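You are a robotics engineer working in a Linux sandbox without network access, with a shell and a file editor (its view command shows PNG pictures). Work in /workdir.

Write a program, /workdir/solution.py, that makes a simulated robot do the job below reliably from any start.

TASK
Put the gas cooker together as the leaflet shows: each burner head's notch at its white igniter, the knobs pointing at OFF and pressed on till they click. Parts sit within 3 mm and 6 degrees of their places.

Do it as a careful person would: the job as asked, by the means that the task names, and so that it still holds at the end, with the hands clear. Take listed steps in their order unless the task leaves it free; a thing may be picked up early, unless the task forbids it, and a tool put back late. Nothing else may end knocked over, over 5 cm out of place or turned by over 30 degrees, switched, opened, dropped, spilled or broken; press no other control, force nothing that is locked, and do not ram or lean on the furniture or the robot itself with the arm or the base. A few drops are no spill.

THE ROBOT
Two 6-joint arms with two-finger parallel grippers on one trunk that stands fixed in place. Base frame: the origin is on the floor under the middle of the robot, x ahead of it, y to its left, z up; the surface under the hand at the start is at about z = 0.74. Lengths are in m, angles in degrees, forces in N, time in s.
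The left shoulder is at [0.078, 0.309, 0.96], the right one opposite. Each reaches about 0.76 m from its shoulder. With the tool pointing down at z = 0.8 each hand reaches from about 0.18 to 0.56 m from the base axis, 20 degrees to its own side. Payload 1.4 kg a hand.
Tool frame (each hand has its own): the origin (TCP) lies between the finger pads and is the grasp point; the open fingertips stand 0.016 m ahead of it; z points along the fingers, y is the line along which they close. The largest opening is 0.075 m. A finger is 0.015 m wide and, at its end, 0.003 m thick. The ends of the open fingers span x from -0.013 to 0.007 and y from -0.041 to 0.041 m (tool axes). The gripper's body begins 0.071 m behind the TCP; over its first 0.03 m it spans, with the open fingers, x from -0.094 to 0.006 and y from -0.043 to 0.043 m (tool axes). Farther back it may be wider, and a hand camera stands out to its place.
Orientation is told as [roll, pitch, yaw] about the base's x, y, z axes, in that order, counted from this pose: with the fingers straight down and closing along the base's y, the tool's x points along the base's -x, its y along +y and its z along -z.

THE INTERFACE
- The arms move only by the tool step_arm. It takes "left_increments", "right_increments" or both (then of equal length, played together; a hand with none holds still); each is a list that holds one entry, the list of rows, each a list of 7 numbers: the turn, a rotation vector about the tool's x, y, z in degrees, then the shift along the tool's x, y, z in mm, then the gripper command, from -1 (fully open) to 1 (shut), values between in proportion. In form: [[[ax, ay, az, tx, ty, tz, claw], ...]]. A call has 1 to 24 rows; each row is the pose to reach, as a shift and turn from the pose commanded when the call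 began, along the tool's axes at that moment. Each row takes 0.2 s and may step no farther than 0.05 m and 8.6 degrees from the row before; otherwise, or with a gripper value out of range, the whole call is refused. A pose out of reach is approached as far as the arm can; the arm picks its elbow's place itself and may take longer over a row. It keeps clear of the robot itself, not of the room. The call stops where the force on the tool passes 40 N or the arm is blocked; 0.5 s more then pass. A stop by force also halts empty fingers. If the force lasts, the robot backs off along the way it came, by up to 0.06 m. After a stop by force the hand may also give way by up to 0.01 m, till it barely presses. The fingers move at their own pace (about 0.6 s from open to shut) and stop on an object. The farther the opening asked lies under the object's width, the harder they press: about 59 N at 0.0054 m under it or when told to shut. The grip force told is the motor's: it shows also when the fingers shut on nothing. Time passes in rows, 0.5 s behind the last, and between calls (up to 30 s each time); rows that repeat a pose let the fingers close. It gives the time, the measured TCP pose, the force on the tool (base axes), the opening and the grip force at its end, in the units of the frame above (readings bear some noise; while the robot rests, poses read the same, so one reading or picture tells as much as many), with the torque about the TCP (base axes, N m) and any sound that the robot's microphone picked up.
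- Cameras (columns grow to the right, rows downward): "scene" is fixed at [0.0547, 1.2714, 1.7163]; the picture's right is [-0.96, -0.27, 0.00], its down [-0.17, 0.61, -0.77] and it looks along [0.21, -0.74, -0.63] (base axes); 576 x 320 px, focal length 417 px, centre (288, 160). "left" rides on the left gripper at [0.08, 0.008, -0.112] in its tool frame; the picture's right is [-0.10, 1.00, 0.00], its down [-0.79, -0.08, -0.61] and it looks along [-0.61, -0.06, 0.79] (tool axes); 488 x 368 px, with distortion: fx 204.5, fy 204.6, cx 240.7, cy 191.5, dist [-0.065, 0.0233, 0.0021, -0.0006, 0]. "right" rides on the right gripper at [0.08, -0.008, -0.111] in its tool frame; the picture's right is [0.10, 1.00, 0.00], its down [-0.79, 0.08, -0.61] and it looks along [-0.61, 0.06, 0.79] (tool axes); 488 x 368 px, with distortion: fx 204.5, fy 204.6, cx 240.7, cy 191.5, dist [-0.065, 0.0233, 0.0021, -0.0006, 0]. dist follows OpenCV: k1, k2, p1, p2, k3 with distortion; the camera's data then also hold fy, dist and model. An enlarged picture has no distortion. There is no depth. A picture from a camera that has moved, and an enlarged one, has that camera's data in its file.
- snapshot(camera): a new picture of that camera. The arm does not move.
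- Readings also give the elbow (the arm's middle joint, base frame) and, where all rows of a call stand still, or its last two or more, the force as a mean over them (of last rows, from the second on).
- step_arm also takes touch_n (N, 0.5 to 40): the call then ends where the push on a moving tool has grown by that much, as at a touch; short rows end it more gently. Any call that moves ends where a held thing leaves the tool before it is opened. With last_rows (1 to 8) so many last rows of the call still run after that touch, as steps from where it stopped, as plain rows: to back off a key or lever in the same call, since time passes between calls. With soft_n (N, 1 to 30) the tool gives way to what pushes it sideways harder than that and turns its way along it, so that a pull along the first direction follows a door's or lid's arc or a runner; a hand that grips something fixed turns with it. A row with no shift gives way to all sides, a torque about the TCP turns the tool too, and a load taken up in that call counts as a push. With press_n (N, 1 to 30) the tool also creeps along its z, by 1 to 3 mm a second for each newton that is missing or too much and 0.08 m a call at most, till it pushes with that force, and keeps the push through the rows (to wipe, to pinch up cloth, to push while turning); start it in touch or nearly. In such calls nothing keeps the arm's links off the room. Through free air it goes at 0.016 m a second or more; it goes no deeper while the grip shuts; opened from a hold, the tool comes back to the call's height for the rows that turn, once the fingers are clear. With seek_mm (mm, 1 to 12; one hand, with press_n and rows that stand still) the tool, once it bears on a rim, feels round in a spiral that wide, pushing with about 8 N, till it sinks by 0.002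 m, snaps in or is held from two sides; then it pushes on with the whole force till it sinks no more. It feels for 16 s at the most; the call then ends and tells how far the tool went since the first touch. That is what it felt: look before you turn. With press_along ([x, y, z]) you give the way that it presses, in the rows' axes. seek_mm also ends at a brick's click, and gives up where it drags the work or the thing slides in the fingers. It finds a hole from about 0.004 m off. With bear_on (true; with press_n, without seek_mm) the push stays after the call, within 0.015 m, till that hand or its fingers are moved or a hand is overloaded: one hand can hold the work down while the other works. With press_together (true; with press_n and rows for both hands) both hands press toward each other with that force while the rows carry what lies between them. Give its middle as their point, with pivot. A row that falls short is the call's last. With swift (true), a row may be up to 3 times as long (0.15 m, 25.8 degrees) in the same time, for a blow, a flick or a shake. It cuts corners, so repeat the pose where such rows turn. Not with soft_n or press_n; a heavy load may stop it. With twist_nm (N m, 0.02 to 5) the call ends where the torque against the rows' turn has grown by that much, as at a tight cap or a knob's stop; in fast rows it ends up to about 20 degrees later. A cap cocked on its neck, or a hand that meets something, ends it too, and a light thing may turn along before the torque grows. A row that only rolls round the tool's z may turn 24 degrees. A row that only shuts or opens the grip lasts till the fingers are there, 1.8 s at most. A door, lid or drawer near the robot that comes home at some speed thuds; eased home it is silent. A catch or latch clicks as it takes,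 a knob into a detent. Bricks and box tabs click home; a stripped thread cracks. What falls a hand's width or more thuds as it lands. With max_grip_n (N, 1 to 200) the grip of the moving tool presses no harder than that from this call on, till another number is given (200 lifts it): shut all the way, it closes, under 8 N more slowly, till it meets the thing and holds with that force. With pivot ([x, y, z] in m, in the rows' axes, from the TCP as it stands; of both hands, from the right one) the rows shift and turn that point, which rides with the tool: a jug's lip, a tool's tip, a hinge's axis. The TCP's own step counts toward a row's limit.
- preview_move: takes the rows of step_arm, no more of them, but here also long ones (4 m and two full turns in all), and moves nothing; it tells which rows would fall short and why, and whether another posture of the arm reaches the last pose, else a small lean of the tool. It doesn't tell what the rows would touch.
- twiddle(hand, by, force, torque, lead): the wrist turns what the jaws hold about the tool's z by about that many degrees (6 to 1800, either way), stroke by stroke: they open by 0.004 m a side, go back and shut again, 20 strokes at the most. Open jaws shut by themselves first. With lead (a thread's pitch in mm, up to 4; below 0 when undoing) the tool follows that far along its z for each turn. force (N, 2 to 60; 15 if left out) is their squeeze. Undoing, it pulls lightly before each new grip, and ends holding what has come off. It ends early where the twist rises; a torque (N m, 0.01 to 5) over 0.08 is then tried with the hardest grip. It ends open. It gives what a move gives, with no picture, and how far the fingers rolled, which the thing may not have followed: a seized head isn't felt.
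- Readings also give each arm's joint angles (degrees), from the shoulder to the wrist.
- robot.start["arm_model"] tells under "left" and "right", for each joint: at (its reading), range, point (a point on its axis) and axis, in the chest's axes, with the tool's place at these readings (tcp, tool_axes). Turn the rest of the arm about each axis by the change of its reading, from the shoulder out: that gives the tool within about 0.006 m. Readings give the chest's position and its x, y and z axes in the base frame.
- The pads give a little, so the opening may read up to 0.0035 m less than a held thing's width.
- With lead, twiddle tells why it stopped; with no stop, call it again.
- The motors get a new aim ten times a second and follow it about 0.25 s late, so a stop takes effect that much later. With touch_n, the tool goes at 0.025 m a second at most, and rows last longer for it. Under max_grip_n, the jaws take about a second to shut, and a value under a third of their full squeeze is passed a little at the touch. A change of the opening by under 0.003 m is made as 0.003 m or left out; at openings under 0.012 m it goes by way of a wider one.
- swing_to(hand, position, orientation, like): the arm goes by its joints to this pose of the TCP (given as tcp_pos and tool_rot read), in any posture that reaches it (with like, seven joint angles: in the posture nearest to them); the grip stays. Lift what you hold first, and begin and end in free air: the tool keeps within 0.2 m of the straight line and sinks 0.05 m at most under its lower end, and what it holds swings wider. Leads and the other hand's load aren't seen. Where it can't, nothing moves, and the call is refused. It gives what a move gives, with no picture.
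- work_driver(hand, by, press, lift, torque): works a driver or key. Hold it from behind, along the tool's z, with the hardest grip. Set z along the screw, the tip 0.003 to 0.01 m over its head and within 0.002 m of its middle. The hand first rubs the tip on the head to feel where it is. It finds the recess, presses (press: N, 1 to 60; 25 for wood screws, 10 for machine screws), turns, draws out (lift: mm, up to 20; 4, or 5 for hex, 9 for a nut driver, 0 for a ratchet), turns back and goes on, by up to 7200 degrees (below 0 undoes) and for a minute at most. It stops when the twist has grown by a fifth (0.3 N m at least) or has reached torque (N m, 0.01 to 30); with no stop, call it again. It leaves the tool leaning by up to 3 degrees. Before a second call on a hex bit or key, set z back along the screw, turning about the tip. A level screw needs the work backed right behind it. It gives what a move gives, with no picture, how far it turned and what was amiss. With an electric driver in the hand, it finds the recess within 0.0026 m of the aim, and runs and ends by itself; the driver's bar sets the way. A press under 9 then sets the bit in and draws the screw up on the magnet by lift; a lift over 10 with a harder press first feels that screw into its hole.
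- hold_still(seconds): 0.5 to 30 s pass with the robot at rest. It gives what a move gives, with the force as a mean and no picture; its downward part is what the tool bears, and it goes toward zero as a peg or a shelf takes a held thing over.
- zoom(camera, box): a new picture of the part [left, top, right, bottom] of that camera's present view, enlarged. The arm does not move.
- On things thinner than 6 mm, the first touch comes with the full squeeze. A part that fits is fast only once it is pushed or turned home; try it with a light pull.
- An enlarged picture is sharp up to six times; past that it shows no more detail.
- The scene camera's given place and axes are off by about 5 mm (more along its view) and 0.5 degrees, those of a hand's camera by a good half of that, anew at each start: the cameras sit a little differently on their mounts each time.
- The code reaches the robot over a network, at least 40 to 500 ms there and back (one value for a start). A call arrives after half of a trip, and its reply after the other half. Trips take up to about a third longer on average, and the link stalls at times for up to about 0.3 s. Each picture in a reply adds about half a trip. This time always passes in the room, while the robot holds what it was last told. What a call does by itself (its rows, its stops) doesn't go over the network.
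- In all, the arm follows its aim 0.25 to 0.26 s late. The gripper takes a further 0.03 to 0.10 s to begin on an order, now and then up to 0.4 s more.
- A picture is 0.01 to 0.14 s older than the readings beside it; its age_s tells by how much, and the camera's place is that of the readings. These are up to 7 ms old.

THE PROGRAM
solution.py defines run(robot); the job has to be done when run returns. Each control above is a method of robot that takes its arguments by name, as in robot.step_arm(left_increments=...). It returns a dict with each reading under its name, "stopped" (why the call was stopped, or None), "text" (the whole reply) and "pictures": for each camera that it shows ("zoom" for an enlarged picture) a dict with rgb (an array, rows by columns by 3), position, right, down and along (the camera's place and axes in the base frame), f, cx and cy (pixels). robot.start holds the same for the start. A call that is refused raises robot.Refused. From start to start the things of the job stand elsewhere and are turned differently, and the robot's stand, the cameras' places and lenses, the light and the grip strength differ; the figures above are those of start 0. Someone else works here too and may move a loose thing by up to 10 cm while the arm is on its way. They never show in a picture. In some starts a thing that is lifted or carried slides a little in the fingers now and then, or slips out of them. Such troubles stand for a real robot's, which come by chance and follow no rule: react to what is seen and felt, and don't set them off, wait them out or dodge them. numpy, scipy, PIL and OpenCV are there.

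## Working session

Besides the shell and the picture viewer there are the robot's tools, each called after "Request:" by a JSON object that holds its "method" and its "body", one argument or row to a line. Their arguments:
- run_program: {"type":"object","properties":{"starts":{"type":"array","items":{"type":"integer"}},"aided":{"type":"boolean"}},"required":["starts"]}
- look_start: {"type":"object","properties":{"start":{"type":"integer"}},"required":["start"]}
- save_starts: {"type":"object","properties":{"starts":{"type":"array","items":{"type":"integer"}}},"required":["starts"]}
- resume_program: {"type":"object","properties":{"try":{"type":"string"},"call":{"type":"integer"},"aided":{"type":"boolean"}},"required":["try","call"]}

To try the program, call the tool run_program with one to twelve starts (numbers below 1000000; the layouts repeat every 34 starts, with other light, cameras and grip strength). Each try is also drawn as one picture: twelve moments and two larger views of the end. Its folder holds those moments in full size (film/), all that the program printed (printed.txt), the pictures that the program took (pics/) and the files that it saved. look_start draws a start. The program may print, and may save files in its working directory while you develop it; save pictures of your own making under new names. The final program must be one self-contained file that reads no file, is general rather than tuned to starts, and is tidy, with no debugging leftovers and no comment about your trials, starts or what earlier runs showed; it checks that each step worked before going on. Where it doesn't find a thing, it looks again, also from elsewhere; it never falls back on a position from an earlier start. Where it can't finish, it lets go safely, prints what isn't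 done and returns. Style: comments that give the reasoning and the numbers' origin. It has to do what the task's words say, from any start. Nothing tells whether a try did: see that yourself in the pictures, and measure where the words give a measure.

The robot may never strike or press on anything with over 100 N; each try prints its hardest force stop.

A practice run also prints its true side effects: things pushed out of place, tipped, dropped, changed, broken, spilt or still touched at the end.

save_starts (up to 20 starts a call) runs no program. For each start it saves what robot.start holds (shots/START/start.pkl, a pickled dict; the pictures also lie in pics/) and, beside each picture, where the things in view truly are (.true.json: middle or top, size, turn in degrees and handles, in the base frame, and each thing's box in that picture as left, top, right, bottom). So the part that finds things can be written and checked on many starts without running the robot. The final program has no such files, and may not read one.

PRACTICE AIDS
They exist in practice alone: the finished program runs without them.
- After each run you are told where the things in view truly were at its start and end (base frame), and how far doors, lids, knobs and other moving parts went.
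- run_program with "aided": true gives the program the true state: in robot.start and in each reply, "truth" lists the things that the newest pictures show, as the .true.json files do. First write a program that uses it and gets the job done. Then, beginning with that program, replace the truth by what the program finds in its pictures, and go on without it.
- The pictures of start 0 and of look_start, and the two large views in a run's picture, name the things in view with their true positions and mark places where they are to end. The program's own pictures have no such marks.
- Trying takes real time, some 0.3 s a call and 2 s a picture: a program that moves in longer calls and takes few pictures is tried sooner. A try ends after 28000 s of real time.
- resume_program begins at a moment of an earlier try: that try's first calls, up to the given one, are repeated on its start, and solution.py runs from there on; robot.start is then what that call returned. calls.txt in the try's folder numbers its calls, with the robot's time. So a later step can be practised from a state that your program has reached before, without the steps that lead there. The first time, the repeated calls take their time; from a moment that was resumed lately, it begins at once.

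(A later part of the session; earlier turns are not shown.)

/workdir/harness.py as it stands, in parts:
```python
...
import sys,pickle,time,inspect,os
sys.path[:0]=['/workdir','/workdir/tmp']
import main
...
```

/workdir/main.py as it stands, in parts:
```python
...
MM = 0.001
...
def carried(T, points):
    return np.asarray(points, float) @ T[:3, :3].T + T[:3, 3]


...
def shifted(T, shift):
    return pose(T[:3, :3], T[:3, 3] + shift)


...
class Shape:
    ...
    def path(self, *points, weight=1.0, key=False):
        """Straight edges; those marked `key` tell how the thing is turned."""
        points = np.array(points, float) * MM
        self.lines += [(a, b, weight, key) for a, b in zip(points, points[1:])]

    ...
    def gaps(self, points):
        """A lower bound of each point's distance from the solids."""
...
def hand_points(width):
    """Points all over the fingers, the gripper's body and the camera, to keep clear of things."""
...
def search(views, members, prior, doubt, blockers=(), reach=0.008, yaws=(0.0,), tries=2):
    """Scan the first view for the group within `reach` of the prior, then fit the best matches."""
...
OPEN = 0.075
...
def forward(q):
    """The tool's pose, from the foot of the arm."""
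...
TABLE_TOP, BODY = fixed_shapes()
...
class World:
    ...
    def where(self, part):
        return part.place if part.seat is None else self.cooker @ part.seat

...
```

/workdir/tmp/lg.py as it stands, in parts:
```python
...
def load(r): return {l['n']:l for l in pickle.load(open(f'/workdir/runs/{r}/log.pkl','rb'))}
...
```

```bash
cd /workdir; cat > tmp/body.py <<'E'
import sys,pickle,re;sys.path[:0]=['/workdir','/workdir/tmp']
from main import *
np.set_printoptions(precision=3,suppress=True,linewidth=200)
D=pickle.load(open('runs/019_start0/D.pkl','rb'))
import collections
c=collections.Counter(re.sub(r'[-\d., ]+','#',t)[:150] for q,t in D)
for k,v in c.most_common(12): print(v,k)
print([t for q,t in D if 'body' in t][:3])
E
python tmp/body.py; cat start0/pics/000_scene.json | head -40
```

```text
162 left#hand#would#fall#short:#row#(row#:#the#arm#would#meet#the#robot's#body;#short#by#m#and#degrees;#no#clear#posture#reaches#the#last#pose#from#here)
118 every#row#is#in#reach
47 left#hand#would#fall#short:#row#(row#:#the#arm#would#meet#the#robot's#body;#short#by#m#and#degrees;#no#clear#posture#reaches#the#last#pose#from#here;#
1 left#hand#would#fall#short:#row#(row#:#joint#at#its#end#(#is#at#the#shoulder);#short#by#m#and#degrees;#another#posture#of#the#arm#reaches#the#last#pos
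1 left#hand#would#fall#short:#row#(row#:#the#arm#would#meet#the#other#arm;#short#by#m#and#degrees;#no#clear#posture#reaches#the#last#pose#from#here)
1 left#hand#would#fall#short:#row#(row#:#the#arm#would#meet#the#robot's#body;#short#by#m#and#degrees;#another#posture#of#the#arm#reaches#the#last#pose)
["left hand would fall short: row 16, 17, 18, 19 (row 16: the arm would meet the robot's body; short by 0.008 m and 0.0 degrees; no clear posture reaches the last pose from here)", "left hand would fall short: row 22, 23 (row 22: the arm would meet the robot's body; short by 0.011 m and 0.0 degrees; no clear posture reaches the last pose from here)", "left hand would fall short: row 18 (row 18: the arm would meet the robot's body; short by 0.006 m and 0.0 degrees; no clear posture reaches the last pose from here; it does with the tool turned by [-8.0, 10.0, 7.0] degrees about the base axes)"]
{"position": [0.0547, 1.2714, 1.7163], "right": [-0.9633, -0.2686, 0.0], "down": [-0.1703, 0.6107, -0.7733], "along": [0.2077, -0.7449, -0.634], "f": 417.4, "cx": 288.0, "cy": 160.0, "age_s": 0.126}
```

View /workdir/start0/pics/000_scene.png

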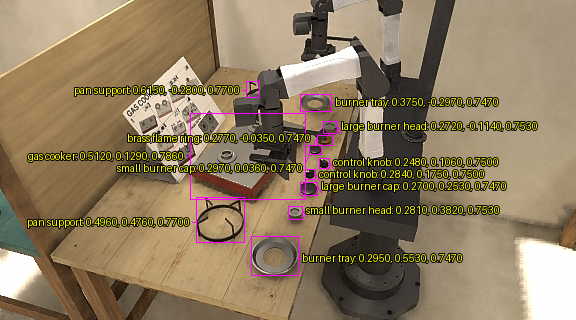

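```bash
cd /workdir; cat > tmp/body.py <<'E'
import sys,pickle,re;sys.path[:0]=['/workdir','/workdir/tmp']
from main import *
np.set_printoptions(precision=3,suppress=True,linewidth=200)
D=pickle.load(open('runs/019_start0/D.pkl','rb'))
foot=np.array([.06,.3,.96])
B=[];F=[]
for qs,t in D:
    qs=qs[:24]
    m=re.search(r"\(row (\d+): the arm would meet the robot's body; short by ([\d.]+) m and ([\d.]+)",t)
    if m:
        r=int(m[1]);sh=float(m[2])
        if r>1:
            T=shifted(forward(qs[r-1]),foot+[sh,0,0]);B.append((T,qs[r-1],sh,float(m[3]),r))
    elif 'every' in t: F.append((shifted(forward(qs[-1]),foot),qs[-1]))
if __name__=='__main__':
  print(len(B),len(F))
  for T,q,sh,dg,r in sorted(B,key=lambda b:b[0][2,3])[::3]:
    P=carried(T,hand_points(OPEN));g=BODY.gaps(P);i=np.argmin(g)
    print(T[:3,3],'zax',T[:3,2],'xax',T[:3,0],'sh',sh,dg,'gap %.0f'%(g[i]/MM),hand_points(OPEN)[i]/MM,P[i])
E
python tmp/body.py
```

```text
208 118
[0.199 0.492 0.755] zax [ 0.695 -0.128 -0.707] xax [-0.695  0.128 -0.707] sh 0.012 0.0 gap 34 [ -95.  -50. -140.] [0.159 0.448 0.921]
[0.298 0.118 0.755] zax [ 0.554 -0.364 -0.749] xax [0.549 0.836 0.   ] sh 0.011 0.0 gap 5 [ -95.    0. -210.] [0.13  0.115 0.912]
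[ 0.288 -0.144  0.755] zax [ 0.419 -0.513 -0.749] xax [ 0.774  0.633 -0.   ] sh 0.013 0.0 gap 1 [ -95.    0. -210.] [ 0.126 -0.097  0.912]
[0.225 0.349 0.755] zax [-0.032 -0.421 -0.906] xax [-0.069 -0.904  0.423] sh 0.013 0.0 gap 55 [   8.   50. -140.] [0.18  0.404 0.885]
[0.232 0.112 0.755] zax [-0.263 -0.656 -0.707] xax [ 0.263  0.656 -0.707] sh 0.007 0.0 gap 39 [-92.  -67.5 -71. ] [0.164 0.124 0.87 ]
[0.158 0.502 0.755] zax [ 0.  0. -1.] xax [-0.942  0.336 -0.   ] sh 0.008 0.0 gap 38 [   8.  -50. -140.] [0.134 0.458 0.895]
[ 0.202 -0.055  0.755] zax [ 0. -0. -1.] xax [-0.857  0.515 -0.   ] sh 0.015 0.0 gap -10 [  84.  -30. -140.] [ 0.115 -0.037  0.895]
[0.185 0.172 0.755] zax [-0.359  0.224 -0.906] xax [-0.769  0.48   0.423] sh 0.01 0.0 gap 7 [ 106.  -30. -123.] [0.132 0.17  0.911]
[0.157 0.546 0.755] zax [ 0.356  0.559 -0.749] xax [ 0.844 -0.537 -0.   ] sh 0.007 0.0 gap 4 [   8.    0. -210.] [0.089 0.424 0.912]
[0.304 0.028 0.755] zax [ 0.385  0.132 -0.914] xax [-0.864 -0.295 -0.407] sh 0.004 0.0 gap 43 [  84.   30. -140.] [0.168 0.013 0.849]
[0.207 0.303 0.755] zax [-0.234  0.352 -0.906] xax [-0.501  0.755  0.423] sh 0.007 0.0 gap 33 [ 106.  -30. -123.] [0.158 0.323 0.911]
[ 0.3   -0.111  0.755] zax [ 0.598 -0.285 -0.749] xax [0.43  0.903 0.   ] sh 0.013 0.0 gap 6 [ -95.  -50. -210.] [ 0.1   -0.121  0.879]
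[0.293 0.275 0.755] zax [ 0.319  0.581 -0.749] xax [-0.876  0.482 -0.   ] sh 0.006 0.0 gap 38 [ 106.    0. -123.] [0.161 0.255 0.847]
[ 0.206 -0.108  0.755] zax [-0.688 -0.164 -0.707] xax [ 0.688  0.164 -0.707] sh 0.006 0.0 gap 51 [-92.  -67.5 -71. ] [ 0.176 -0.046  0.87 ]
[0.305 0.368 0.77 ] zax [ 0.402 -0.06  -0.914] xax [-0.904  0.135 -0.407] sh 0.005 0.0 gap 43 [  84.  -30. -140.] [0.168 0.358 0.864]
[0.298 0.491 0.77 ] zax [ 0.448  0.335 -0.829] xax [-0.664 -0.497 -0.559] sh 0.011 0.0 gap 44 [   8.   50. -210.] [0.169 0.456 0.94 ]
[ 0.179 -0.02   0.77 ] zax [-0.392 -0.158 -0.906] xax [-0.841 -0.339  0.423] sh 0.004 0.0 gap 2 [ 106.   30. -123.] [ 0.127 -0.009  0.926]
[0.298 0.269 0.77 ] zax [ 0.544  0.451 -0.707] xax [-0.544 -0.451 -0.707] sh 0.011 0.0 gap 23 [   8.   50. -210.] [0.148 0.209 0.913]
[ 0.305 -0.14   0.77 ] zax [ 0.479  0.289 -0.829] xax [-0.71  -0.428 -0.559] sh 0.005 0.0 gap 46 [  84.   30. -140.] [ 0.163 -0.191  0.839]
[0.145 0.463 0.77 ] zax [-0.176 -0.11  -0.978] xax [-0.829 -0.519  0.208] sh 0.008 0.0 gap -13 [ 106.  -30. -123.] [0.095 0.396 0.912]
[0.213 0.248 0.77 ] zax [-0.11  -0.177 -0.978] xax [-0.515 -0.831  0.208] sh 0.013 0.0 gap 21 [ 106.   30. -123.] [0.146 0.197 0.912]
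[ 0.282 -0.146  0.77 ] zax [ 0.202  0.048 -0.978] xax [0.951 0.228 0.208] sh 0.007 0.0 gap 27 [ -95.  -50. -140.] [ 0.152 -0.126  0.887]
[0.211 0.458 0.77 ] zax [ 0. -0. -1.] xax [-0.742  0.67  -0.   ] sh 0.011 0.0 gap 44 [  8.3 -67.5 -71. ] [0.16  0.413 0.841]
[0.276 0.435 0.77 ] zax [ 0.657 -0.083 -0.749] xax [-0.126 -0.992 -0.   ] sh 0.014 0.0 gap 25 [   8.    0. -210.] [0.137 0.445 0.927]
[ 0.244 -0.147  0.79 ] zax [ 0.353 -0.613 -0.707] xax [-0.353  0.613 -0.707] sh 0.007 0.0 gap 8 [   8.  -50. -210.] [ 0.124 -0.038  0.933]
[0.237 0.388 0.79 ] zax [ 0.4   -0.391 -0.829] xax [-0.592  0.58  -0.559] sh 0.012 0.0 gap 16 [   8.  -50. -140.] [0.141 0.411 0.902]
[0.318 0.201 0.79 ] zax [ 0.557 -0.046 -0.829] xax [-0.826  0.068 -0.559] sh 0.005 0.0 gap 43 [  84.  -30. -140.] [0.168 0.184 0.859]
[0.192 0.391 0.79 ] zax [-0.345 -0.244 -0.906] xax [-0.741 -0.523  0.423] sh 0.005 0.0 gap 18 [  91.   30. -103.] [0.143 0.393 0.922]
[0.241 0.049 0.79 ] zax [ 0.331 -0.625 -0.707] xax [-0.331  0.625 -0.707] sh 0.004 0.0 gap 8 [   8.  -50. -210.] [0.125 0.162 0.933]
[0.174 0.184 0.79 ] zax [ 0. -0. -1.] xax [-0.998  0.059 -0.   ] sh 0.012 0.0 gap -15 [  69.  -30. -120.] [0.104 0.158 0.91 ]
[0.22 0.44 0.79] zax [-0.335  0.623 -0.707] xax [ 0.335 -0.623 -0.707] sh 0.008 0.0 gap 29 [-92.   67.5 -71. ] [0.154 0.421 0.905]
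[0.211 0.353 0.79 ] zax [-0. -0. -1.] xax [-0.753  0.658  0.   ] sh 0.011 0.0 gap -12 [ 106.  -30. -123.] [0.111 0.4   0.913]
[0.25  0.216 0.79 ] zax [ 0.097  0.411 -0.906] xax [0.207 0.882 0.423] sh 0.013 0.0 gap 37 [ -95.  -50. -210.] [0.162 0.057 0.94 ]
[0.236 0.282 0.79 ] zax [-0.032 -0.205 -0.978] xax [ 0.151  0.966 -0.208] sh 0.011 0.0 gap 33 [-92.  -67.5 -71. ] [0.158 0.218 0.879]
[0.303 0.276 0.79 ] zax [ 0.466  0.31  -0.829] xax [-0.69  -0.459 -0.559] sh 0.015 0.0 gap 38 [  84.   30. -140.] [0.163 0.219 0.859]
[0.192 0.001 0.79 ] zax [-0.354 -0.232 -0.906] xax [-0.758 -0.497  0.423] sh 0.005 0.0 gap 18 [  91.   30. -103.] [0.143 0.005 0.922]
[0.323 0.122 0.79 ] zax [ 0.701  0.095 -0.707] xax [-0.701 -0.095 -0.707] sh 0.01 0.0 gap 38 [   8.   50. -210.] [0.163 0.151 0.933]
[0.206 0.117 0.82 ] zax [ 0.383 -0.138 -0.914] xax [-0.859  0.31  -0.407] sh 0.006 0.0 gap -17 [  69.  -30. -120.] [0.091 0.126 0.902]
[0.203 0.372 0.82 ] zax [ 0. -0. -1.] xax [-0.796  0.605 -0.   ] sh 0.003 0.0 gap -2 [  91.  -30. -103.] [0.112 0.403 0.923]
[0.265 0.18  0.82 ] zax [ 0.419  0.37  -0.829] xax [-0.621 -0.549 -0.559] sh 0.003 0.0 gap 10 [  84.   30. -140.] [0.135 0.105 0.889]
[0.246 0.095 0.82 ] zax [ 0.043  0.203 -0.978] xax [0.204 0.957 0.208] sh 0.009 0.0 gap 34 [-92.  -67.5 -71. ] [0.159 0.007 0.87 ]
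[0.203 0.23  0.82 ] zax [-0.288  0.309 -0.906] xax [-0.618  0.663  0.423] sh 0.003 0.0 gap 30 [  91.  -30. -103.] [0.155 0.238 0.952]
[0.24  0.173 0.82 ] zax [ 0.305  0.469 -0.829] xax [-0.452 -0.695 -0.559] sh 0.003 0.0 gap 10 [  84.   30. -140.] [0.135 0.065 0.889]
[0.217 0.065 0.82 ] zax [-0.187 -0.527 -0.829] xax [ 0.277  0.781 -0.559] sh 0.005 0.0 gap 17 [-92.  -67.5 -71. ] [0.142 0.053 0.93 ]
[0.22  0.437 0.82 ] zax [-0.25   0.321 -0.914] xax [ 0.562 -0.72  -0.407] sh 0.008 0.0 gap 15 [-83.5   66.1  -66.75] [0.138 0.435 0.915]
[ 0.296 -0.108  0.82 ] zax [ 0.422 -0.511 -0.749] xax [ 0.771  0.637 -0.   ] sh 0.008 0.0 gap 14 [ -95.  -50. -140.] [ 0.139 -0.068  0.892]
[0.229 0.388 0.82 ] zax [ 0.107  0.549 -0.829] xax [-0.158 -0.814 -0.559] sh 0.004 0.0 gap 29 [  8.3  67.5 -71. ] [0.154 0.355 0.874]
[ 0.23  -0.011  0.82 ] zax [-0. -0. -1.] xax [ 0.186  0.982 -0.   ] sh 0.005 0.0 gap 22 [-92.  -67.5 -71. ] [ 0.147 -0.089  0.891]
[0.189 0.146 0.86 ] zax [-0.191  0.083 -0.978] xax [-0.897  0.39   0.208] sh 0.014 0.0 gap 39 [  6.5 -40.6  16. ] [0.164 0.112 0.846]
[0.143 0.439 0.86 ] zax [-0.257 -0.336 -0.906] xax [-0.55  -0.72   0.423] sh 0.006 0.0 gap 34 [ 6.625 37.5    9.125] [0.108 0.454 0.855]
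[0.207 0.136 0.86 ] zax [ 0.099 -0.394 -0.914] xax [-0.223  0.886 -0.407] sh 0.007 0.0 gap 8 [  8.3 -67.5 -71. ] [0.133 0.155 0.921]
[0.194 0.464 0.86 ] zax [ 0.126 -0.165 -0.978] xax [-0.594  0.777 -0.208] sh 0.007 0.0 gap 21 [  8.3 -67.5 -71. ] [0.127 0.441 0.928]
[0.203 0.335 0.86 ] zax [ 0. -0. -1.] xax [-0.519  0.855 -0.   ] sh 0.003 0.0 gap 16 [  8.3 -67.5 -71. ] [0.141 0.307 0.931]
[ 0.181 -0.056  0.86 ] zax [-0.205 -0.033 -0.978] xax [-0.966 -0.155  0.208] sh 0.006 0.0 gap 39 [ 106.   30. -123.] [ 0.099 -0.039  1.002]
[ 0.206 -0.125  0.86 ] zax [ 0.321 -0.63  -0.707] xax [-0.321  0.63  -0.707] sh 0.006 0.0 gap -15 [  84.  -30. -140.] [0.107 0.003 0.9  ]
[0.276 0.028 0.86 ] zax [ 0.24  -0.618 -0.749] xax [0.932 0.362 0.   ] sh 0.014 0.0 gap 16 [ -95.  -50. -140.] [0.141 0.115 0.932]
[0.192 0.026 0.86 ] zax [ 0.461 -0.316 -0.829] xax [-0.684  0.468 -0.559] sh 0.005 0.0 gap -18 [ 106.  -30. -123.] [0.046 0.09  0.903]
[0.255 0.345 0.86 ] zax [ 0.487  0.275 -0.829] xax [-0.722 -0.408 -0.559] sh 0.005 0.0 gap -18 [ 106.   30. -123.] [0.104 0.294 0.903]
[0.196 0.32  0.9  ] zax [ 0.085 -0.19  -0.978] xax [ 0.401 -0.892  0.208] sh 0.009 0.0 gap 3 [-42.    53.6  -32.75] [0.128 0.341 0.923]
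[ 0.138 -0.041  0.9  ] zax [ 0.706 -0.033 -0.707] xax [-0.706  0.033 -0.707] sh 0.013 0.0 gap -64 [   8.   50. -210.] [-0.014  0.016  1.043]
[0.167 0.353 0.9  ] zax [-0.187 -0.092 -0.978] xax [-0.878 -0.432  0.208] sh 0.005 0.0 gap 16 [ 6.5 40.6 16. ] [0.141 0.385 0.886]
[ 0.128 -0.067  0.9  ] zax [ 0.64  -0.301 -0.707] xax [-0.64   0.301 -0.707] sh 0.003 0.0 gap -72 [   8.    0. -210.] [-0.012 -0.002  1.043]
[0.228 0.378 0.9  ] zax [ 0.222  0.624 -0.749] xax [-0.942  0.336  0.   ] sh 0.003 0.0 gap 32 [  91.  -30. -103.] [0.112 0.323 0.957]
[0.277 0.328 0.9  ] zax [ 0.707 -0.001 -0.707] xax [-0.707  0.001 -0.707] sh 0.015 0.0 gap -9 [ 106.  -30. -123.] [0.116 0.298 0.912]
[0.181 0.227 0.9  ] zax [ 0.48  -0.457 -0.749] xax [-0.69  -0.724 -0.   ] sh 0.006 0.0 gap -18 [  8.3   66.1  -66.75] [0.107 0.285 0.906]
[0.184 0.313 0.95 ] zax [ 0.245 -0.503 -0.829] xax [-0.363  0.745 -0.559] sh 0.009 0.0 gap 19 [  6.75 -42.95   2.25] [0.143 0.298 0.944]
[0.195 0.295 0.95 ] zax [ 0.582  0.318 -0.749] xax [-0.479  0.878 -0.   ] sh 0.008 0.0 gap 14 [  7.65 -53.6  -32.75] [0.138 0.273 0.939]
[0.203 0.273 0.95 ] zax [ 0.661  0.043 -0.749] xax [-0.065  0.998  0.   ] sh 0.003 0.0 gap 16 [  7.65 -53.6  -32.75] [0.141 0.276 0.939]
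[0.16  0.399 0.95 ] zax [ 0.241  0.617 -0.749] xax [-0.931  0.364 -0.   ] sh 0.01 0.0 gap 9 [  7.325 -49.45  -22.125] [0.134 0.353 0.934]
[0.147 0.232 0.95 ] zax [ 0.102  0.181 -0.978] xax [0.481 0.852 0.208] sh 0.01 0.0 gap 8 [ -6.  -37.5  16. ] [0.114 0.248 0.933]
```

```bash
cd /workdir; cat > tmp/body2.py <<'E'
from body import *
from scipy.optimize import least_squares
TB=np.array([b[0] for b in B if b[0][0,3]>.14]);TF=np.array([f[0] for f in F])
print(len(TB))
def boxd(P,lo,hi):
    d=np.maximum(lo-P,P-hi);return np.linalg.norm(np.maximum(d,0),axis=-1)+np.minimum(d.max(-1),0)
def gaps(T,p):
    xm,zl,zh,yh=p[:4];S=p[4:].reshape(-1,4)
    C=np.vstack([S[:,:3],S[:,:3]*[1,-1,1]]);R=np.r_[S[:,3],S[:,3]]
    P=np.einsum('nij,kj->nki',T[:,:3,:3],C)+T[:,None,:3,3]*1000
    return (boxd(P,np.array([-200,-yh,zl]),np.array([xm,yh,zh]))-R).min(1)
def res(p): return np.r_[gaps(TB,p),np.minimum(gaps(TF,p),0),.02*(p-p0),(p[0]-125)]
best=None
rng=np.random.default_rng(0)
for it in range(40):
    S=[[0,35,10,35],[-44,0,-100,80],[-44,0,-170,70],[-44,0,-230,70],[0,30,-60,40],[-60,30,-60,40],[80,0,-120,20]]
    p0=np.r_[125,885,925,420,np.ravel(S)].astype(float)
    r=least_squares(res,p0+rng.normal(0,12,len(p0))*(it>0),loss='soft_l1',f_scale=2,max_nfev=60)
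    if best is None or r.cost<best.cost: best=r;print(it,r.cost,flush=True)
p=best.x;print(p[:4],p[4:].reshape(-1,4),sep='\n');g=gaps(TB,p);print(np.sort(g).round(0));print(np.sort(gaps(TF,p))[:10])
E
PYTHONPATH=tmp timeout 500 python tmp/body2.py
```

```text
Traceback (most recent call last):
  File "/workdir/tmp/body2.py", line 1, in <module>
    from body import *
  File "/workdir/tmp/body.py", line 2, in <module>
    from main import *
  File "/workdir/main.py", line 12, in <module>
    import cv2
ModuleNotFoundError: No module named 'cv2'
```

```bash
cd /workdir; echo $PYTHONPATH; PYTHONPATH=$PYTHONPATH:tmp timeout 560 python tmp/body2.py
```

```text
202
0 885.7880602849684
2 642.5460103207502
[254.534 957.55  870.695 467.18 ]
[[   1.696    0.128   12.239   68.16 ]
 [ -24.602  -29.743 -111.576   53.52 ]
 [   2.134  -36.799 -166.868   50.84 ]
 [  -5.151   10.462 -252.663   66.606]
 [  -4.92    -5.306  -58.304   46.526]
 [ -77.058   52.352 -136.179   50.358]
 [  61.288  -37.448 -119.557   53.199]]
[-8. -8. -8. -7. -5. -5. -5. -5. -4. -4. -4. -4. -4. -4. -4. -4. -4. -4. -4. -3. -3. -2. -2. -2. -2. -2. -2. -2. -2. -2. -2. -1. -1. -1. -1. -1. -1. -1. -1. -1. -1. -1. -1. -1. -1. -1. -0. -0. -0.
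 -0. -0. -0. -0. -0. -0. -0. -0. -0. -0. -0. -0. -0. -0. -0. -0. -0. -0. -0. -0. -0. -0. -0. -0. -0. -0. -0. -0. -0. -0. -0. -0. -0. -0. -0. -0. -0. -0. -0. -0.  0.  0.  0.  0.  0.  0.  0.  0.  0.
  0.  0.  0.  0.  0.  0.  0.  0.  0.  0.  0.  0.  0.  0.  0.  0.  0.  0.  0.  0.  0.  0.  0.  0.  0.  0.  0.  0.  0.  0.  0.  0.  0.  0.  0.  0.  1.  1.  1.  1.  1.  1.  1.  1.  1.  1.  1.  1.  1.
  1.  1.  1.  1.  1.  1.  1.  1.  1.  1.  1.  1.  1.  1.  1.  1.  1.  1.  2.  2.  2.  2.  2.  2.  2.  2.  2.  2.  2.  2.  2.  2.  2.  2.  2.  2.  2.  2.  3.  4.  5.  5.  5.  5.  6.  6.  6.  6.  6.
  6.  7.  7.  7. 12. 15.]
[-2.174 -1.528 -1.528 -1.528 -1.528 -1.178 -1.178 -1.178 -1.178 -1.093]
```

```bash
cd /workdir; cat > tmp/body2.py <<'E'
from body import *
from scipy.optimize import least_squares
TB=np.array([b[0] for b in B if b[0][0,3]>.14]);TF=np.array([f[0] for f in F])
def boxd(P,lo,hi):
    d=np.maximum(lo-P,P-hi);return np.linalg.norm(np.maximum(d,0),axis=-1)+np.minimum(d.max(-1),0)
def allg(T,p):
    xm,zl,zh,yh=p[:4];S=p[4:].reshape(-1,4)
    C=np.vstack([S[:,:3],S[:,:3]*[1,-1,1]]);R=np.r_[S[:,3],S[:,3]]
    P=np.einsum('nij,kj->nki',T[:,:3,:3],C)+T[:,None,:3,3]*1000
    return (boxd(P,np.array([-200,-yh,zl]),np.array([xm,yh,zh]))-R)
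def gaps(T,p): return allg(T,p).min(1)
def res(p): return np.r_[gaps(TB,p),np.minimum(gaps(TF,p),0),.01*(p-p0)]
best=None
rng=np.random.default_rng(0)
for it in range(50):
    S=[[0,35,10,35],[-44,0,-100,80],[-44,0,-170,70],[-44,0,-230,70],[0,30,-60,40],[-60,30,-60,40],[80,0,-120,20],[-20,0,-30,50]]
    p0=np.r_[125,885,925,420,np.ravel(S)].astype(float)
    lo=np.r_[90,800,900,330,np.tile([-150,-80,-330,5],len(S))];hi=np.r_[140,899,970,500,np.tile([150,80,30,120],len(S))]
    r=least_squares(res,np.clip(p0+rng.normal(0,15,len(p0))*(it>0),lo+1,hi-1),bounds=(lo,hi),loss='soft_l1',f_scale=2,max_nfev=80)
    if best is None or r.cost<best.cost: best=r;print(it,r.cost,flush=True)
p=best.x;print(p[:4],p[4:].reshape(-1,4),sep='\n');g=gaps(TB,p);print(np.percentile(g,[0,2,10,50,90,98,100]).round(1));print(np.sort(gaps(TF,p))[:10]);print(np.bincount(allg(TB,p).argmin(1)))
E
PYTHONPATH=$PYTHONPATH:tmp timeout 560 python tmp/body2.py
```

```text
0 2612.4496473625413
10 2518.9721231762514
13 2472.287905128228
43 2396.913914725775
[139.984 890.635 900.412 422.64 ]
[[   6.377   74.055   29.999   19.288]
 [  31.865  -44.418  -58.173   19.379]
 [ -94.627   42.87   -87.863   46.034]
 [ -10.431  -62.333 -117.162   30.833]
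 [  66.97     0.    -177.012   32.898]
 [ -59.938   22.371  -79.489   36.131]
 [ 125.796   60.978  -67.138    8.617]
 [ -28.122  -75.717 -193.181   18.661]]
[-32.3 -21.   -7.6   0.7  13.   22.5  30.5]
[-21.522 -12.539 -12.539  -9.047  -8.744  -7.587  -6.806  -6.351  -5.654  -5.654]
[11 19  4 27 23  0 15 11 10 13 27 16 11  0  8  7]
```

```bash
cd /workdir; cat > tmp/body3.py <<'E'
from body import *
from scipy.optimize import least_squares
TB=np.array([b[0] for b in B if b[0][0,3]>.14]);TF=np.array([f[0] for f in F])
H=hand_points(OPEN)/MM
# densify
from scipy.spatial import ConvexHull
body=np.array([(x,y,z) for x in(-95,-44,8) for y in(-50,0,50) for z in np.arange(-75,-211,-15)])
H=np.vstack([H,body])
def W(T): return np.einsum('nij,kj->nki',T[:,:3,:3],H)+T[:,None,:3,3]*1000
PB,PF=W(TB),W(TF)
def xs(P,zl,zh,yh):
    m=(P[...,2]>zl)&(P[...,2]<zh)&(np.abs(P[...,1])<yh)
    return np.where(m,P[...,0],999).min(1),np.where(m,P[...,0],999).argmin(1)
out=[]
for zl in range(760,900,10):
  for zh in range(zl+10,950,10):
    for yh in range(380,520,20):
        x,_=xs(PB,zl,zh,yh);m=np.median(x);xf,_=xs(PF,zl,zh,yh)
        out.append((np.minimum(np.abs(x-m),30).mean()+np.clip(m-xf,0,30).mean(),zl,zh,yh,m))
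out.sort();print(*out[:8],sep='\n')
_,zl,zh,yh,m=out[0];x,i=xs(PB,zl,zh,yh)
print(np.percentile(x,[0,2,10,25,50,75,90,98]))
for k in np.argsort(x)[list(range(12))+list(range(-30,0))]: print('%.0f'%x[k],H[i[k]],PB[k,i[k]].round(),TB[k,:3,3],TB[k,:3,2],TB[k,:3,0])
E
PYTHONPATH=$PYTHONPATH:tmp timeout 560 python tmp/body3.py
```

```text
(np.float64(11.433126363483806), 760, 770, 380, np.float64(999.0))
(np.float64(11.433126363483806), 760, 770, 400, np.float64(999.0))
(np.float64(11.581641214968954), 760, 770, 420, np.float64(999.0))
(np.float64(11.582979907641827), 790, 860, 440, np.float64(163.06566443272578))
(np.float64(11.603733979241037), 800, 860, 440, np.float64(163.63396489611728))
(np.float64(11.74161171049007), 780, 860, 440, np.float64(162.8731132320233))
(np.float64(11.822974862307916), 770, 860, 440, np.float64(162.8731132320233))
(np.float64(11.902700159815252), 760, 860, 440, np.float64(162.8731132320233))
[134.557 158.139 183.573 246.37  999.    999.    999.    999.   ]
135 [ 106.  -30. -123.] [135.  85. 767.] [ 0.269 -0.009  0.755] [ 0.496 -0.504 -0.707] [-0.496  0.504 -0.707]
152 [ 106.   30. -123.] [152.  61. 767.] [0.293 0.145 0.755] [ 0.531  0.466 -0.707] [-0.531 -0.466 -0.707]
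154 [ 6.625 41.775  9.125] [154.  15. 765.] [ 0.179 -0.02   0.77 ] [-0.392 -0.158 -0.906] [-0.841 -0.339  0.423]
155 [-92.  -67.5 -71. ] [ 155. -127.  763.] [ 0.288 -0.144  0.755] [ 0.419 -0.513 -0.749] [ 0.774  0.633 -0.   ]
158 [  6.875 -44.125  -4.625] [158. 137. 762.] [0.185 0.172 0.755] [-0.359  0.224 -0.906] [-0.769  0.48   0.423]
164 [  6.875 -44.125  -4.625] [164.  79. 761.] [0.189 0.116 0.755] [-0.185  0.094 -0.978] [-0.872  0.443  0.208]
166 [-92.  -67.5 -71. ] [166.  94. 763.] [0.298 0.118 0.755] [ 0.554 -0.364 -0.749] [0.549 0.836 0.   ]
168 [  6.875 -44.125  -4.625] [168. 282. 762.] [0.207 0.303 0.755] [-0.234  0.352 -0.906] [-0.501  0.755  0.423]
170 [  7.   45.3 -11.5] [170. 191. 768.] [0.208 0.166 0.755] [-0.131 -0.161 -0.978] [-0.618 -0.758  0.208]
172 [  7.   45.3 -11.5] [172.  74. 766.] [0.201 0.039 0.755] [-0.  0. -1.] [-0.851 -0.525 -0.   ]
173 [ 6.75 42.95  2.25] [173. 264. 769.] [0.213 0.248 0.77 ] [-0.11  -0.177 -0.978] [-0.515 -0.831  0.208]
173 [-92.  -67.5 -71. ] [ 173. -152.  763.] [ 0.3   -0.111  0.755] [ 0.598 -0.285 -0.749] [0.43  0.903 0.   ]
999 [ -6.  -37.5  16. ] [ 258. -102.  783.] [ 0.276 -0.101  0.82 ] [ 0.64  -0.171 -0.749] [0.258 0.966 0.   ]
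999 [ -6.  -37.5  16. ] [240. 232. 844.] [0.205 0.246 0.86 ] [ 0.  0. -1.] [-0.513 -0.859 -0.   ]
999 [ -6.  -37.5  16. ] [185. 454. 806.] [0.146 0.456 0.82 ] [ 0.059  0.199 -0.978] [-0.28  -0.937 -0.208]
999 [ -6.  -37.5  16. ] [180. -35. 846.] [0.178 0.003 0.86 ] [ 0.205 -0.036 -0.978] [-0.963  0.171 -0.208]
999 [ -6.  -37.5  16. ] [192. 242. 774.] [0.224 0.261 0.79 ] [ 0. -0. -1.] [-0.368  0.93  -0.   ]
999 [ -6.  -37.5  16. ] [243. 469. 808.] [0.22  0.437 0.82 ] [-0.25   0.321 -0.914] [ 0.562 -0.72  -0.407]
999 [ -6.  -37.5  16. ] [265.  42. 823.] [0.276 0.028 0.86 ] [ 0.24  -0.618 -0.749] [0.932 0.362 0.   ]
999 [ -6.  -37.5  16. ] [225. 187. 833.] [0.214 0.224 0.82 ] [ 0.095 -0.656 -0.749] [-0.99  -0.144 -0.   ]
999 [ -6.  -37.5  16. ] [ 220. -179.  783.] [ 0.244 -0.147  0.79 ] [ 0.353 -0.613 -0.707] [-0.353  0.613 -0.707]
999 [ -6.  -37.5  16. ] [195.  79. 776.] [0.188 0.117 0.79 ] [ 0.207 -0.014 -0.978] [-0.976  0.067 -0.208]
999 [ -6.  -37.5  16. ] [182. 556. 763.] [0.149 0.532 0.77 ] [-0.169  0.687 -0.707] [ 0.169 -0.687 -0.707]
999 [ -6.  -37.5  16. ] [183. 108. 888.] [0.195 0.145 0.9  ] [ 0.329 -0.239 -0.914] [-0.739  0.537 -0.407]
999 [ -6.  -37.5  16. ] [114. 248. 933.] [0.147 0.232 0.95 ] [ 0.102  0.181 -0.978] [0.481 0.852 0.208]
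999 [ -6.  -37.5  16. ] [202. 407. 888.] [0.17  0.383 0.9  ] [-0.131  0.385 -0.914] [ 0.295 -0.865 -0.407]
999 [ -6.  -37.5  16. ] [182. -67. 803.] [ 0.215 -0.05   0.82 ] [-0.082  0.191 -0.978] [-0.385  0.899  0.208]
999 [ -6.  -37.5  16. ] [190. 426. 754.] [0.211 0.458 0.77 ] [ 0. -0. -1.] [-0.742  0.67  -0.   ]
999 [ -6.  -37.5  16. ] [343.  87. 783.] [0.323 0.122 0.79 ] [ 0.701  0.095 -0.707] [-0.701 -0.095 -0.707]
999 [ -6.  -37.5  16. ] [222. 231. 806.] [0.203 0.265 0.82 ] [ 0.2    0.057 -0.978] [-0.941 -0.267 -0.208]
999 [ -6.  -37.5  16. ] [310. 481. 803.] [0.271 0.486 0.79 ] [ 0.633 -0.194 -0.749] [-0.293 -0.956  0.   ]
999 [ -6.  -37.5  16. ] [267. 342. 810.] [0.228 0.331 0.82 ] [ 0.047  0.557 -0.829] [-0.07  -0.826 -0.559]
999 [ -6.  -37.5  16. ] [228. 359. 863.] [0.228 0.378 0.9  ] [ 0.222  0.624 -0.749] [-0.942  0.336  0.   ]
999 [ -6.  -37.5  16. ] [335. 253. 780.] [0.303 0.276 0.79 ] [ 0.466  0.31  -0.829] [-0.69  -0.459 -0.559]
999 [ -6.  -37.5  16. ] [230. 337. 883.] [0.196 0.32  0.9  ] [ 0.085 -0.19  -0.978] [ 0.401 -0.892  0.208]
999 [ -6.  -37.5  16. ] [286. 319. 850.] [0.255 0.345 0.86 ] [ 0.487  0.275 -0.829] [-0.722 -0.408 -0.559]
999 [ -6.  -37.5  16. ] [215. 329. 776.] [0.208 0.367 0.79 ] [ 0.207 -0.015 -0.978] [-0.976  0.068 -0.208]
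999 [ -6.  -37.5  16. ] [346.  14. 783.] [0.323 0.047 0.79 ] [ 0.693  0.142 -0.707] [-0.693 -0.142 -0.707]
999 [ -6.  -37.5  16. ] [212. -31. 773.] [0.192 0.001 0.79 ] [-0.354 -0.232 -0.906] [-0.758 -0.497  0.423]
999 [ -6.  -37.5  16. ] [213. 204. 913.] [0.181 0.227 0.9  ] [ 0.48  -0.457 -0.749] [-0.69  -0.724 -0.   ]
999 [ -6.  -37.5  16. ] [185. 338. 804.] [0.203 0.372 0.82 ] [ 0. -0. -1.] [-0.796  0.605 -0.   ]
999 [ -6.  -37.5  16. ] [316. 436. 783.] [0.276 0.435 0.77 ] [ 0.657 -0.083 -0.749] [-0.126 -0.992 -0.   ]
```

```bash
cd /workdir; cat > tmp/body3.py <<'E'
from body import *
from scipy.optimize import least_squares
TB=np.array([b[0] for b in B if b[0][0,3]>.14]);TF=np.array([f[0] for f in F])
H=hand_points(OPEN)/MM
body=np.array([(x,y,z) for x in(-95,-44,8) for y in(-50,0,50) for z in np.arange(-75,-211,-15)])
H=np.vstack([H,body])
def W(T): return np.einsum('nij,kj->nki',T[:,:3,:3],H)+T[:,None,:3,3]*1000
def boxd(P,lo,hi):
    d=np.maximum(lo-P,P-hi);return np.linalg.norm(np.maximum(d,0),axis=-1)+np.minimum(d.max(-1),0)
TO=TB.copy();TO[:,0,3]+=.03
PB,PF=W(TB),W(np.vstack([TF,TO]))
def g(P,p): return boxd(P,np.array([-200,-p[3],p[1]]),np.array([p[0],p[3],p[2]]))-p[4]
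def res(p): return np.r_[g(PB,p).min(1),np.minimum(g(PF,p).min(1),0)]
rng=np.random.default_rng(0);R=[]
lo=np.array([60,700,840,330,0]);hi=np.array([200,839,970,500,70])
for it in range(12):
    r=least_squares(res,rng.uniform(lo,hi),bounds=(lo,hi),loss='soft_l1',f_scale=3,max_nfev=40);R.append((r.cost,r.x))
R.sort(key=lambda r:r[0]);print(*R[:4],sep='\n');p=R[0][1]
G=g(PB,p);x=G.min(1);i=G.argmin(1)
print(np.percentile(x,[0,2,10,25,50,75,90,98]))
for k in np.argsort(x)[list(range(14))+list(range(-24,0))]: print('%.0f'%x[k],H[i[k]].round(),PB[k,i[k]].round(),TB[k,:3,3],TB[k,:3,2].round(2),TB[k,:3,0].round(2))
E
PYTHONPATH=$PYTHONPATH:tmp timeout 560 python tmp/body3.py
```

```text
(np.float64(5486.107875671003), array([161.96 , 813.093, 867.97 , 439.357,   0.001]))
(np.float64(5518.909380997682), array([160.399, 794.926, 870.908, 435.4  ,   0.   ]))
(np.float64(5518.939180924205), array([160.391, 795.12 , 870.901, 435.393,   0.   ]))
(np.float64(5521.849562949808), array([159.943, 792.423, 872.761, 432.399,   0.   ]))
[-22.523 -21.22   -7.765  -2.591   0.372   4.461  23.674  65.027]
-23 [ -95.  -50. -165.] [122. -91. 845.] [ 0.288 -0.144  0.755] [ 0.42 -0.51 -0.75] [ 0.77  0.63 -0.  ]
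-23 [ -95.  -50. -165.] [124. 119. 845.] [0.298 0.118 0.755] [ 0.55 -0.36 -0.75] [0.55 0.84 0.  ]
-23 [ -95.  -50. -165.] [ 127. -134.  845.] [ 0.3   -0.111  0.755] [ 0.6  -0.28 -0.75] [0.43 0.9  0.  ]
-21 [   8.   50. -165.] [ 85. 418. 845.] [0.157 0.546 0.755] [ 0.36  0.56 -0.75] [ 0.84 -0.54 -0.  ]
-21 [   8.  -50. -120.] [139. 184. 847.] [0.239 0.245 0.79 ] [ 0.54  0.38 -0.75] [-0.58  0.82 -0.  ]
-21 [  91.  -30. -103.] [ 81. 409. 847.] [0.21  0.406 0.79 ] [ 0.39 -0.1  -0.91] [-0.88  0.23 -0.41]
-19 [   8.  -50. -120.] [142. 407. 849.] [0.243 0.381 0.77 ] [ 0.51 -0.49 -0.71] [-0.51  0.49 -0.71]
-17 [  84.  -30. -140.] [141. 175. 830.] [0.241 0.049 0.79 ] [ 0.33 -0.62 -0.71] [-0.33  0.62 -0.71]
-17 [  84.  -30. -140.] [140. -25. 830.] [ 0.244 -0.147  0.79 ] [ 0.35 -0.61 -0.71] [-0.35  0.61 -0.71]
-16 [ -95.  -50. -135.] [ 146. -155.  852.] [ 0.293 -0.12   0.77 ] [ 0.35  0.23 -0.91] [0.76 0.49 0.42]
-14 [ 106.  -30. -123.] [147. -29. 832.] [ 0.302 -0.084  0.82 ] [ 0.61 -0.36 -0.71] [-0.61  0.36 -0.71]
-14 [ 106.  -30. -123.] [147. 282. 827.] [0.294 0.301 0.755] [ 0.4   0.53 -0.75] [-0.8  0.6  0. ]
-13 [  91.   30. -103.] [143.  78. 855.] [0.24  0.173 0.82 ] [ 0.31  0.47 -0.83] [-0.45 -0.69 -0.56]
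-13 [  91.   30. -103.] [146. 115. 855.] [0.265 0.18  0.82 ] [ 0.42  0.37 -0.83] [-0.62 -0.55 -0.56]
16 [-3. 38. 16.] [120. 439. 884.] [0.152 0.42  0.9  ] [ 0.  0. -1.] [-0.46 -0.89 -0.  ]
18 [  6. -41.  16.] [172. 112. 883.] [0.195 0.145 0.9  ] [ 0.33 -0.24 -0.91] [-0.74  0.54 -0.41]
19 [  6. -41.  16.] [173. 327. 884.] [0.186 0.366 0.9  ] [ 0.62 -0.33 -0.71] [-0.62  0.33 -0.71]
24 [  7.  38. -22.] [175. 457. 877.] [0.21  0.436 0.86 ] [ 0.33  0.24 -0.91] [-0.74 -0.54 -0.41]
27 [  91.  -30. -103.] [154. 253. 895.] [0.255 0.345 0.86 ] [ 0.49  0.27 -0.83] [-0.72 -0.41 -0.56]
41 [  91.  -30. -103.] [140. 298. 908.] [0.277 0.328 0.9  ] [ 0.71 -0.   -0.71] [-0.71  0.   -0.71]
43 [ -6. -41.  16.] [158. 378. 911.] [0.16  0.399 0.95 ] [ 0.24  0.62 -0.75] [-0.93  0.36 -0.  ]
43 [  0. -41.  16.] [160. 365. 911.] [0.167 0.384 0.95 ] [ 0.24  0.62 -0.75] [-0.93  0.36  0.  ]
43 [  8. -58. -43.] [196. 312. 894.] [0.228 0.378 0.9  ] [ 0.22  0.62 -0.75] [-0.94  0.34  0.  ]
43 [ 6. 41. 16.] [166. 419. 911.] [0.186 0.423 0.95 ] [ 0.66 -0.07 -0.75] [-0.11 -0.99 -0.  ]
44 [  6. -41.  16.] [171. 240. 911.] [0.191 0.238 0.95 ] [ 0.64  0.16 -0.75] [-0.23  0.97 -0.  ]
45 [  7. -45. -12.] [207. 260. 872.] [0.22  0.304 0.86 ] [ 0. -0. -1.] [-0.99  0.15 -0.  ]
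45 [  6. -41.  16.] [175. 292. 911.] [0.195 0.295 0.95 ] [ 0.58  0.32 -0.75] [-0.48  0.88 -0.  ]
48 [  6. -41.  16.] [183. 278. 911.] [0.203 0.273 0.95 ] [ 0.66  0.04 -0.75] [-0.06  1.    0.  ]
49 [ 6. 41. 16.] [186. 333. 911.] [0.2   0.318 0.95 ] [ 0.3  -0.59 -0.75] [-0.89 -0.46 -0.  ]
58 [ 7. 44. -5.] [220. 253. 874.] [0.229 0.217 0.9  ] [ 0.04 -0.66 -0.75] [-1.   -0.06 -0.  ]
65 [ 6. 38. 16.] [116. 355. 933.] [0.148 0.335 0.95 ] [ 0.21  0.35 -0.91] [-0.46 -0.79 -0.41]
65 [-6. 38. 16.] [126. 240. 933.] [0.161 0.228 0.95 ] [-0.15 -0.39 -0.91] [-0.33 -0.85  0.42]
65 [-6. 38. 16.] [135. 311. 933.] [0.171 0.319 0.95 ] [ 0.08 -0.42 -0.91] [ 0.16 -0.89  0.42]
65 [  6. -38.  16.] [131. 260. 933.] [0.167 0.271 0.95 ] [ 0.08 -0.19 -0.98] [-0.36  0.91 -0.21]
65 [  6. -38.  16.] [152. 293. 933.] [0.184 0.313 0.95 ] [ 0.25 -0.5  -0.83] [-0.36  0.75 -0.56]
65 [ -6. -38.  16.] [114. 248. 933.] [0.147 0.232 0.95 ] [ 0.1   0.18 -0.98] [0.48 0.85 0.21]
66 [ 6. 38. 16.] [149.  31. 934.] [ 0.142 -0.007  0.95 ] [ 0.71  0.   -0.71] [-0.71 -0.   -0.71]
91 [  91.  -30. -103.] [117. 193. 958.] [0.257 0.194 0.95 ] [ 0.69 -0.15 -0.71] [-0.69  0.15 -0.71]
```

```bash
cd /workdir; cat > tmp/body3.py <<'E'
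from body import *
from scipy.optimize import least_squares
TB=np.array([b[0] for b in B if b[0][0,3]>.145]);TF=np.array([f[0] for f in F])
H0=hand_points(OPEN)/MM;H0=H0[:140]
a=np.arange(0,360,30)*DEG
def hand(p):
    r1,r2,cx,cz,cw,cr,y1,z1=p[8:16]
    cyl=[(-44+r*np.cos(t),r*np.sin(t),z) for t in a for r,z in((r1,-120),(r1,-140),(r2,-160),(r2,-185),(r2,-210))]
    bx=[(x,y,z) for x in(-94,-44,6) for y in(-y1,0,y1) for z in(-71,(z1-71)/2,z1)]
    cam=[(cx+cr*np.cos(t),y,cz+cr*np.sin(t)) for t in a for y in(-cw,cw)]
    return np.vstack([H0,cyl,bx,cam])
def W(T,H): return H@T[:,:3,:3].transpose(0,2,1)+T[:,None,:3,3]*1000
def boxd(P,lo,hi):
    d=np.maximum(lo-P,P-hi);return np.linalg.norm(np.maximum(d,0),axis=-1)+np.minimum(d.max(-1),0)
TO=TB.copy();TO[:,0,3]+=.02;TA=np.vstack([TF,TO])
def g(T,p):
    P=W(T,hand(p))
    b=boxd(P,np.array([-200,-p[3],p[1]]),np.array([p[0],p[3],p[2]]))
    f=boxd(P,np.array([-200,300-p[6],800]),np.array([p[5],300+p[6],p[7]]))
    return np.minimum(b,f)-p[4]
def res(p): return np.r_[g(TB,p).min(1),np.minimum(g(TA,p).min(1),0),.02*(p-p0)]
rng=np.random.default_rng(0);R=[]
p0=np.array([150,830,865,430,10,130,50,1000, 40,35,88,-121,25,18,45,-105.])
for it in range(6):
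    r=least_squares(res,p0+rng.normal(0,6,16)*(it>0),loss='soft_l1',f_scale=3,max_nfev=25);R.append((r.cost,r.x));print(r.cost,r.x.round(),flush=True)
R.sort(key=lambda r:r[0]);p=R[0][1]
G=g(TB,p);x=G.min(1);i=G.argmin(1);H=hand(p);PB=W(TB,H)
print(np.percentile(x,[0,2,10,25,50,75,90,98]))
for k in np.argsort(x)[list(range(10))+list(range(-20,0))]: print('%.0f'%x[k],H[i[k]].round(),PB[k,i[k]].round(),TB[k,:3,3],TB[k,:3,2].round(2),TB[k,:3,0].round(2))
E
PYTHONPATH=$PYTHONPATH:tmp timeout 560 python tmp/body3.py
```

```text
578.7958079404706 [ 187.  840.  854.  471.   -5.  236.    5. 1069.   29.   31.   60. -118.   21.   39.   70. -132.]
1625.105805339012 [ 181.  802.  881.  458.  -18.  146.   30. 1040.    7.   28.   70. -130.   18.   23.   61.  -78.]
783.7597377433361 [ 240.  782.  897.  519.  -55.  166.  102. 1046.   41.   35.   50. -113.   21.   45.   42. -101.]
636.3726759337911 [ 209.  841.  843.  470.    0.  104.   44. 1003.   50.   35.   75. -118.   20.   30.   45. -109.]
1316.9550231596395 [ 172.  813.  870.  450.   -8.  114.   56. 1028.   44.   15.   81. -126.   19.   16.   61.  -77.]
1216.9177879618987 [ 172.  806.  870.  451.   -9.  115.   57. 1027.   38.   28.   79. -126.   19.   18.   51.  -88.]
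[-2.656 -2.257 -1.607 -0.768  0.017  1.316  3.322 11.987]
-3 [-58. -62. -54.] [170. 156. 847.] [0.234 0.158 0.77 ] [-0.14 -0.54 -0.83] [ 0.21  0.8  -0.56]
-3 [-11.  38.   9.] [176. 314. 847.] [0.208 0.293 0.86 ] [-0.17 -0.39 -0.91] [-0.36 -0.83  0.42]
-2 [  8. -38. -33.] [ 168. -126.  847.] [ 0.189 -0.088  0.82 ] [ 0.41 -0.01 -0.91] [-0.91  0.02 -0.41]
-2 [  8. -38. -33.] [174.  88. 847.] [0.206 0.117 0.82 ] [ 0.38 -0.14 -0.91] [-0.86  0.31 -0.41]
-2 [  8. -38. -67.] [167. 379. 848.] [0.21  0.406 0.79 ] [ 0.39 -0.1  -0.91] [-0.88  0.23 -0.41]
-2 [-75.  65. -62.] [164. 299. 847.] [0.231 0.241 0.77 ] [-0.01  0.21 -0.98] [ 0.04 -0.98 -0.21]
-2 [-75. -65. -62.] [173. 179. 847.] [0.229 0.248 0.77 ] [ 0.03 -0.21 -0.98] [-0.13  0.97 -0.21]
-2 [  0. -38.  16.] [179. -10. 847.] [0.192 0.026 0.86 ] [ 0.46 -0.32 -0.83] [-0.68  0.47 -0.56]
-2 [-3. 38. 16.] [179. 191. 847.] [0.178 0.152 0.86 ] [ 0.4   0.09 -0.91] [-0.89 -0.19 -0.41]
-2 [ -3. -38.  16.] [173. 118. 847.] [0.207 0.136 0.86 ] [ 0.1  -0.39 -0.91] [-0.22  0.89 -0.41]
3 [ 94. -21. -98.] [ 164.  304. 1066.] [0.147 0.232 0.95 ] [ 0.1   0.18 -0.98] [0.48 0.85 0.21]
3 [-26.  38. -12.] [179. 429. 841.] [0.22  0.437 0.82 ] [-0.25  0.32 -0.91] [ 0.56 -0.72 -0.41]
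3 [-92. -38. -71.] [ 178. -154.  841.] [ 0.276 -0.139  0.77 ] [-0. -0. -1.] [ 0.86  0.52 -0.  ]
3 [  8. -38. -71.] [180. 436. 841.] [0.211 0.458 0.77 ] [ 0. -0. -1.] [-0.74  0.67 -0.  ]
4 [ 94. -21. -98.] [133. -28. 853.] [0.201 0.039 0.755] [-0.  0. -1.] [-0.85 -0.52 -0.  ]
4 [ 94. -21. -98.] [111. -24. 853.] [ 0.202 -0.055  0.755] [ 0. -0. -1.] [-0.86  0.52 -0.  ]
4 [  40.  -21. -152.] [  84.  305. 1050.] [0.203 0.273 0.95 ] [ 0.66  0.04 -0.75] [-0.06  1.    0.  ]
4 [-50. -58. -43.] [181. -68. 854.] [ 0.261 -0.034  0.86 ] [ 0.65 -0.13 -0.75] [ 0.2   0.98 -0.  ]
4 [-50. -58. -43.] [186. 141. 854.] [0.27  0.165 0.86 ] [ 0.63 -0.21 -0.75] [0.32 0.95 0.  ]
6 [   6.  -70. -132.] [236. 307. 888.] [0.305 0.368 0.77 ] [ 0.4  -0.06 -0.91] [-0.9   0.13 -0.41]
7 [ -94.  -70. -101.] [164. -69. 856.] [ 0.266 -0.127  0.755] [-0. -0. -1.] [ 0.99  0.13 -0.  ]
7 [ -44.  -70. -101.] [176. 421. 856.] [0.158 0.502 0.755] [ 0.  0. -1.] [-0.94  0.34 -0.  ]
7 [  8.  38. -71.] [186.  23. 838.] [ 0.179 -0.02   0.77 ] [-0.39 -0.16 -0.91] [-0.84 -0.34  0.42]
7 [  8.  38. -71.] [186. 422. 838.] [0.191 0.378 0.77 ] [-0.33 -0.26 -0.91] [-0.72 -0.55  0.42]
7 [  8.  58. -43.] [190. 392. 854.] [0.25  0.353 0.86 ] [ 0.51 -0.42 -0.75] [-0.64 -0.77 -0.  ]
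12 [-66. -63. -58.] [183.  84. 862.] [0.276 0.028 0.86 ] [ 0.24 -0.62 -0.75] [0.93 0.36 0.  ]
16 [   6.   70. -132.] [ 176.  283. 1039.] [0.257 0.194 0.95 ] [ 0.69 -0.15 -0.71] [-0.69  0.15 -0.71]
21 [  99.  -21. -118.] [ 126.  322. 1018.] [0.152 0.42  0.9  ] [ 0.  0. -1.] [-0.46 -0.89 -0.  ]
31 [  99.  -21. -118.] [ 113.  332. 1052.] [0.186 0.423 0.95 ] [ 0.66 -0.07 -0.75] [-0.11 -0.99 -0.  ]
33 [  6. -38.  16.] [174. 115. 883.] [0.195 0.145 0.9  ] [ 0.33 -0.24 -0.91] [-0.74  0.54 -0.41]
```

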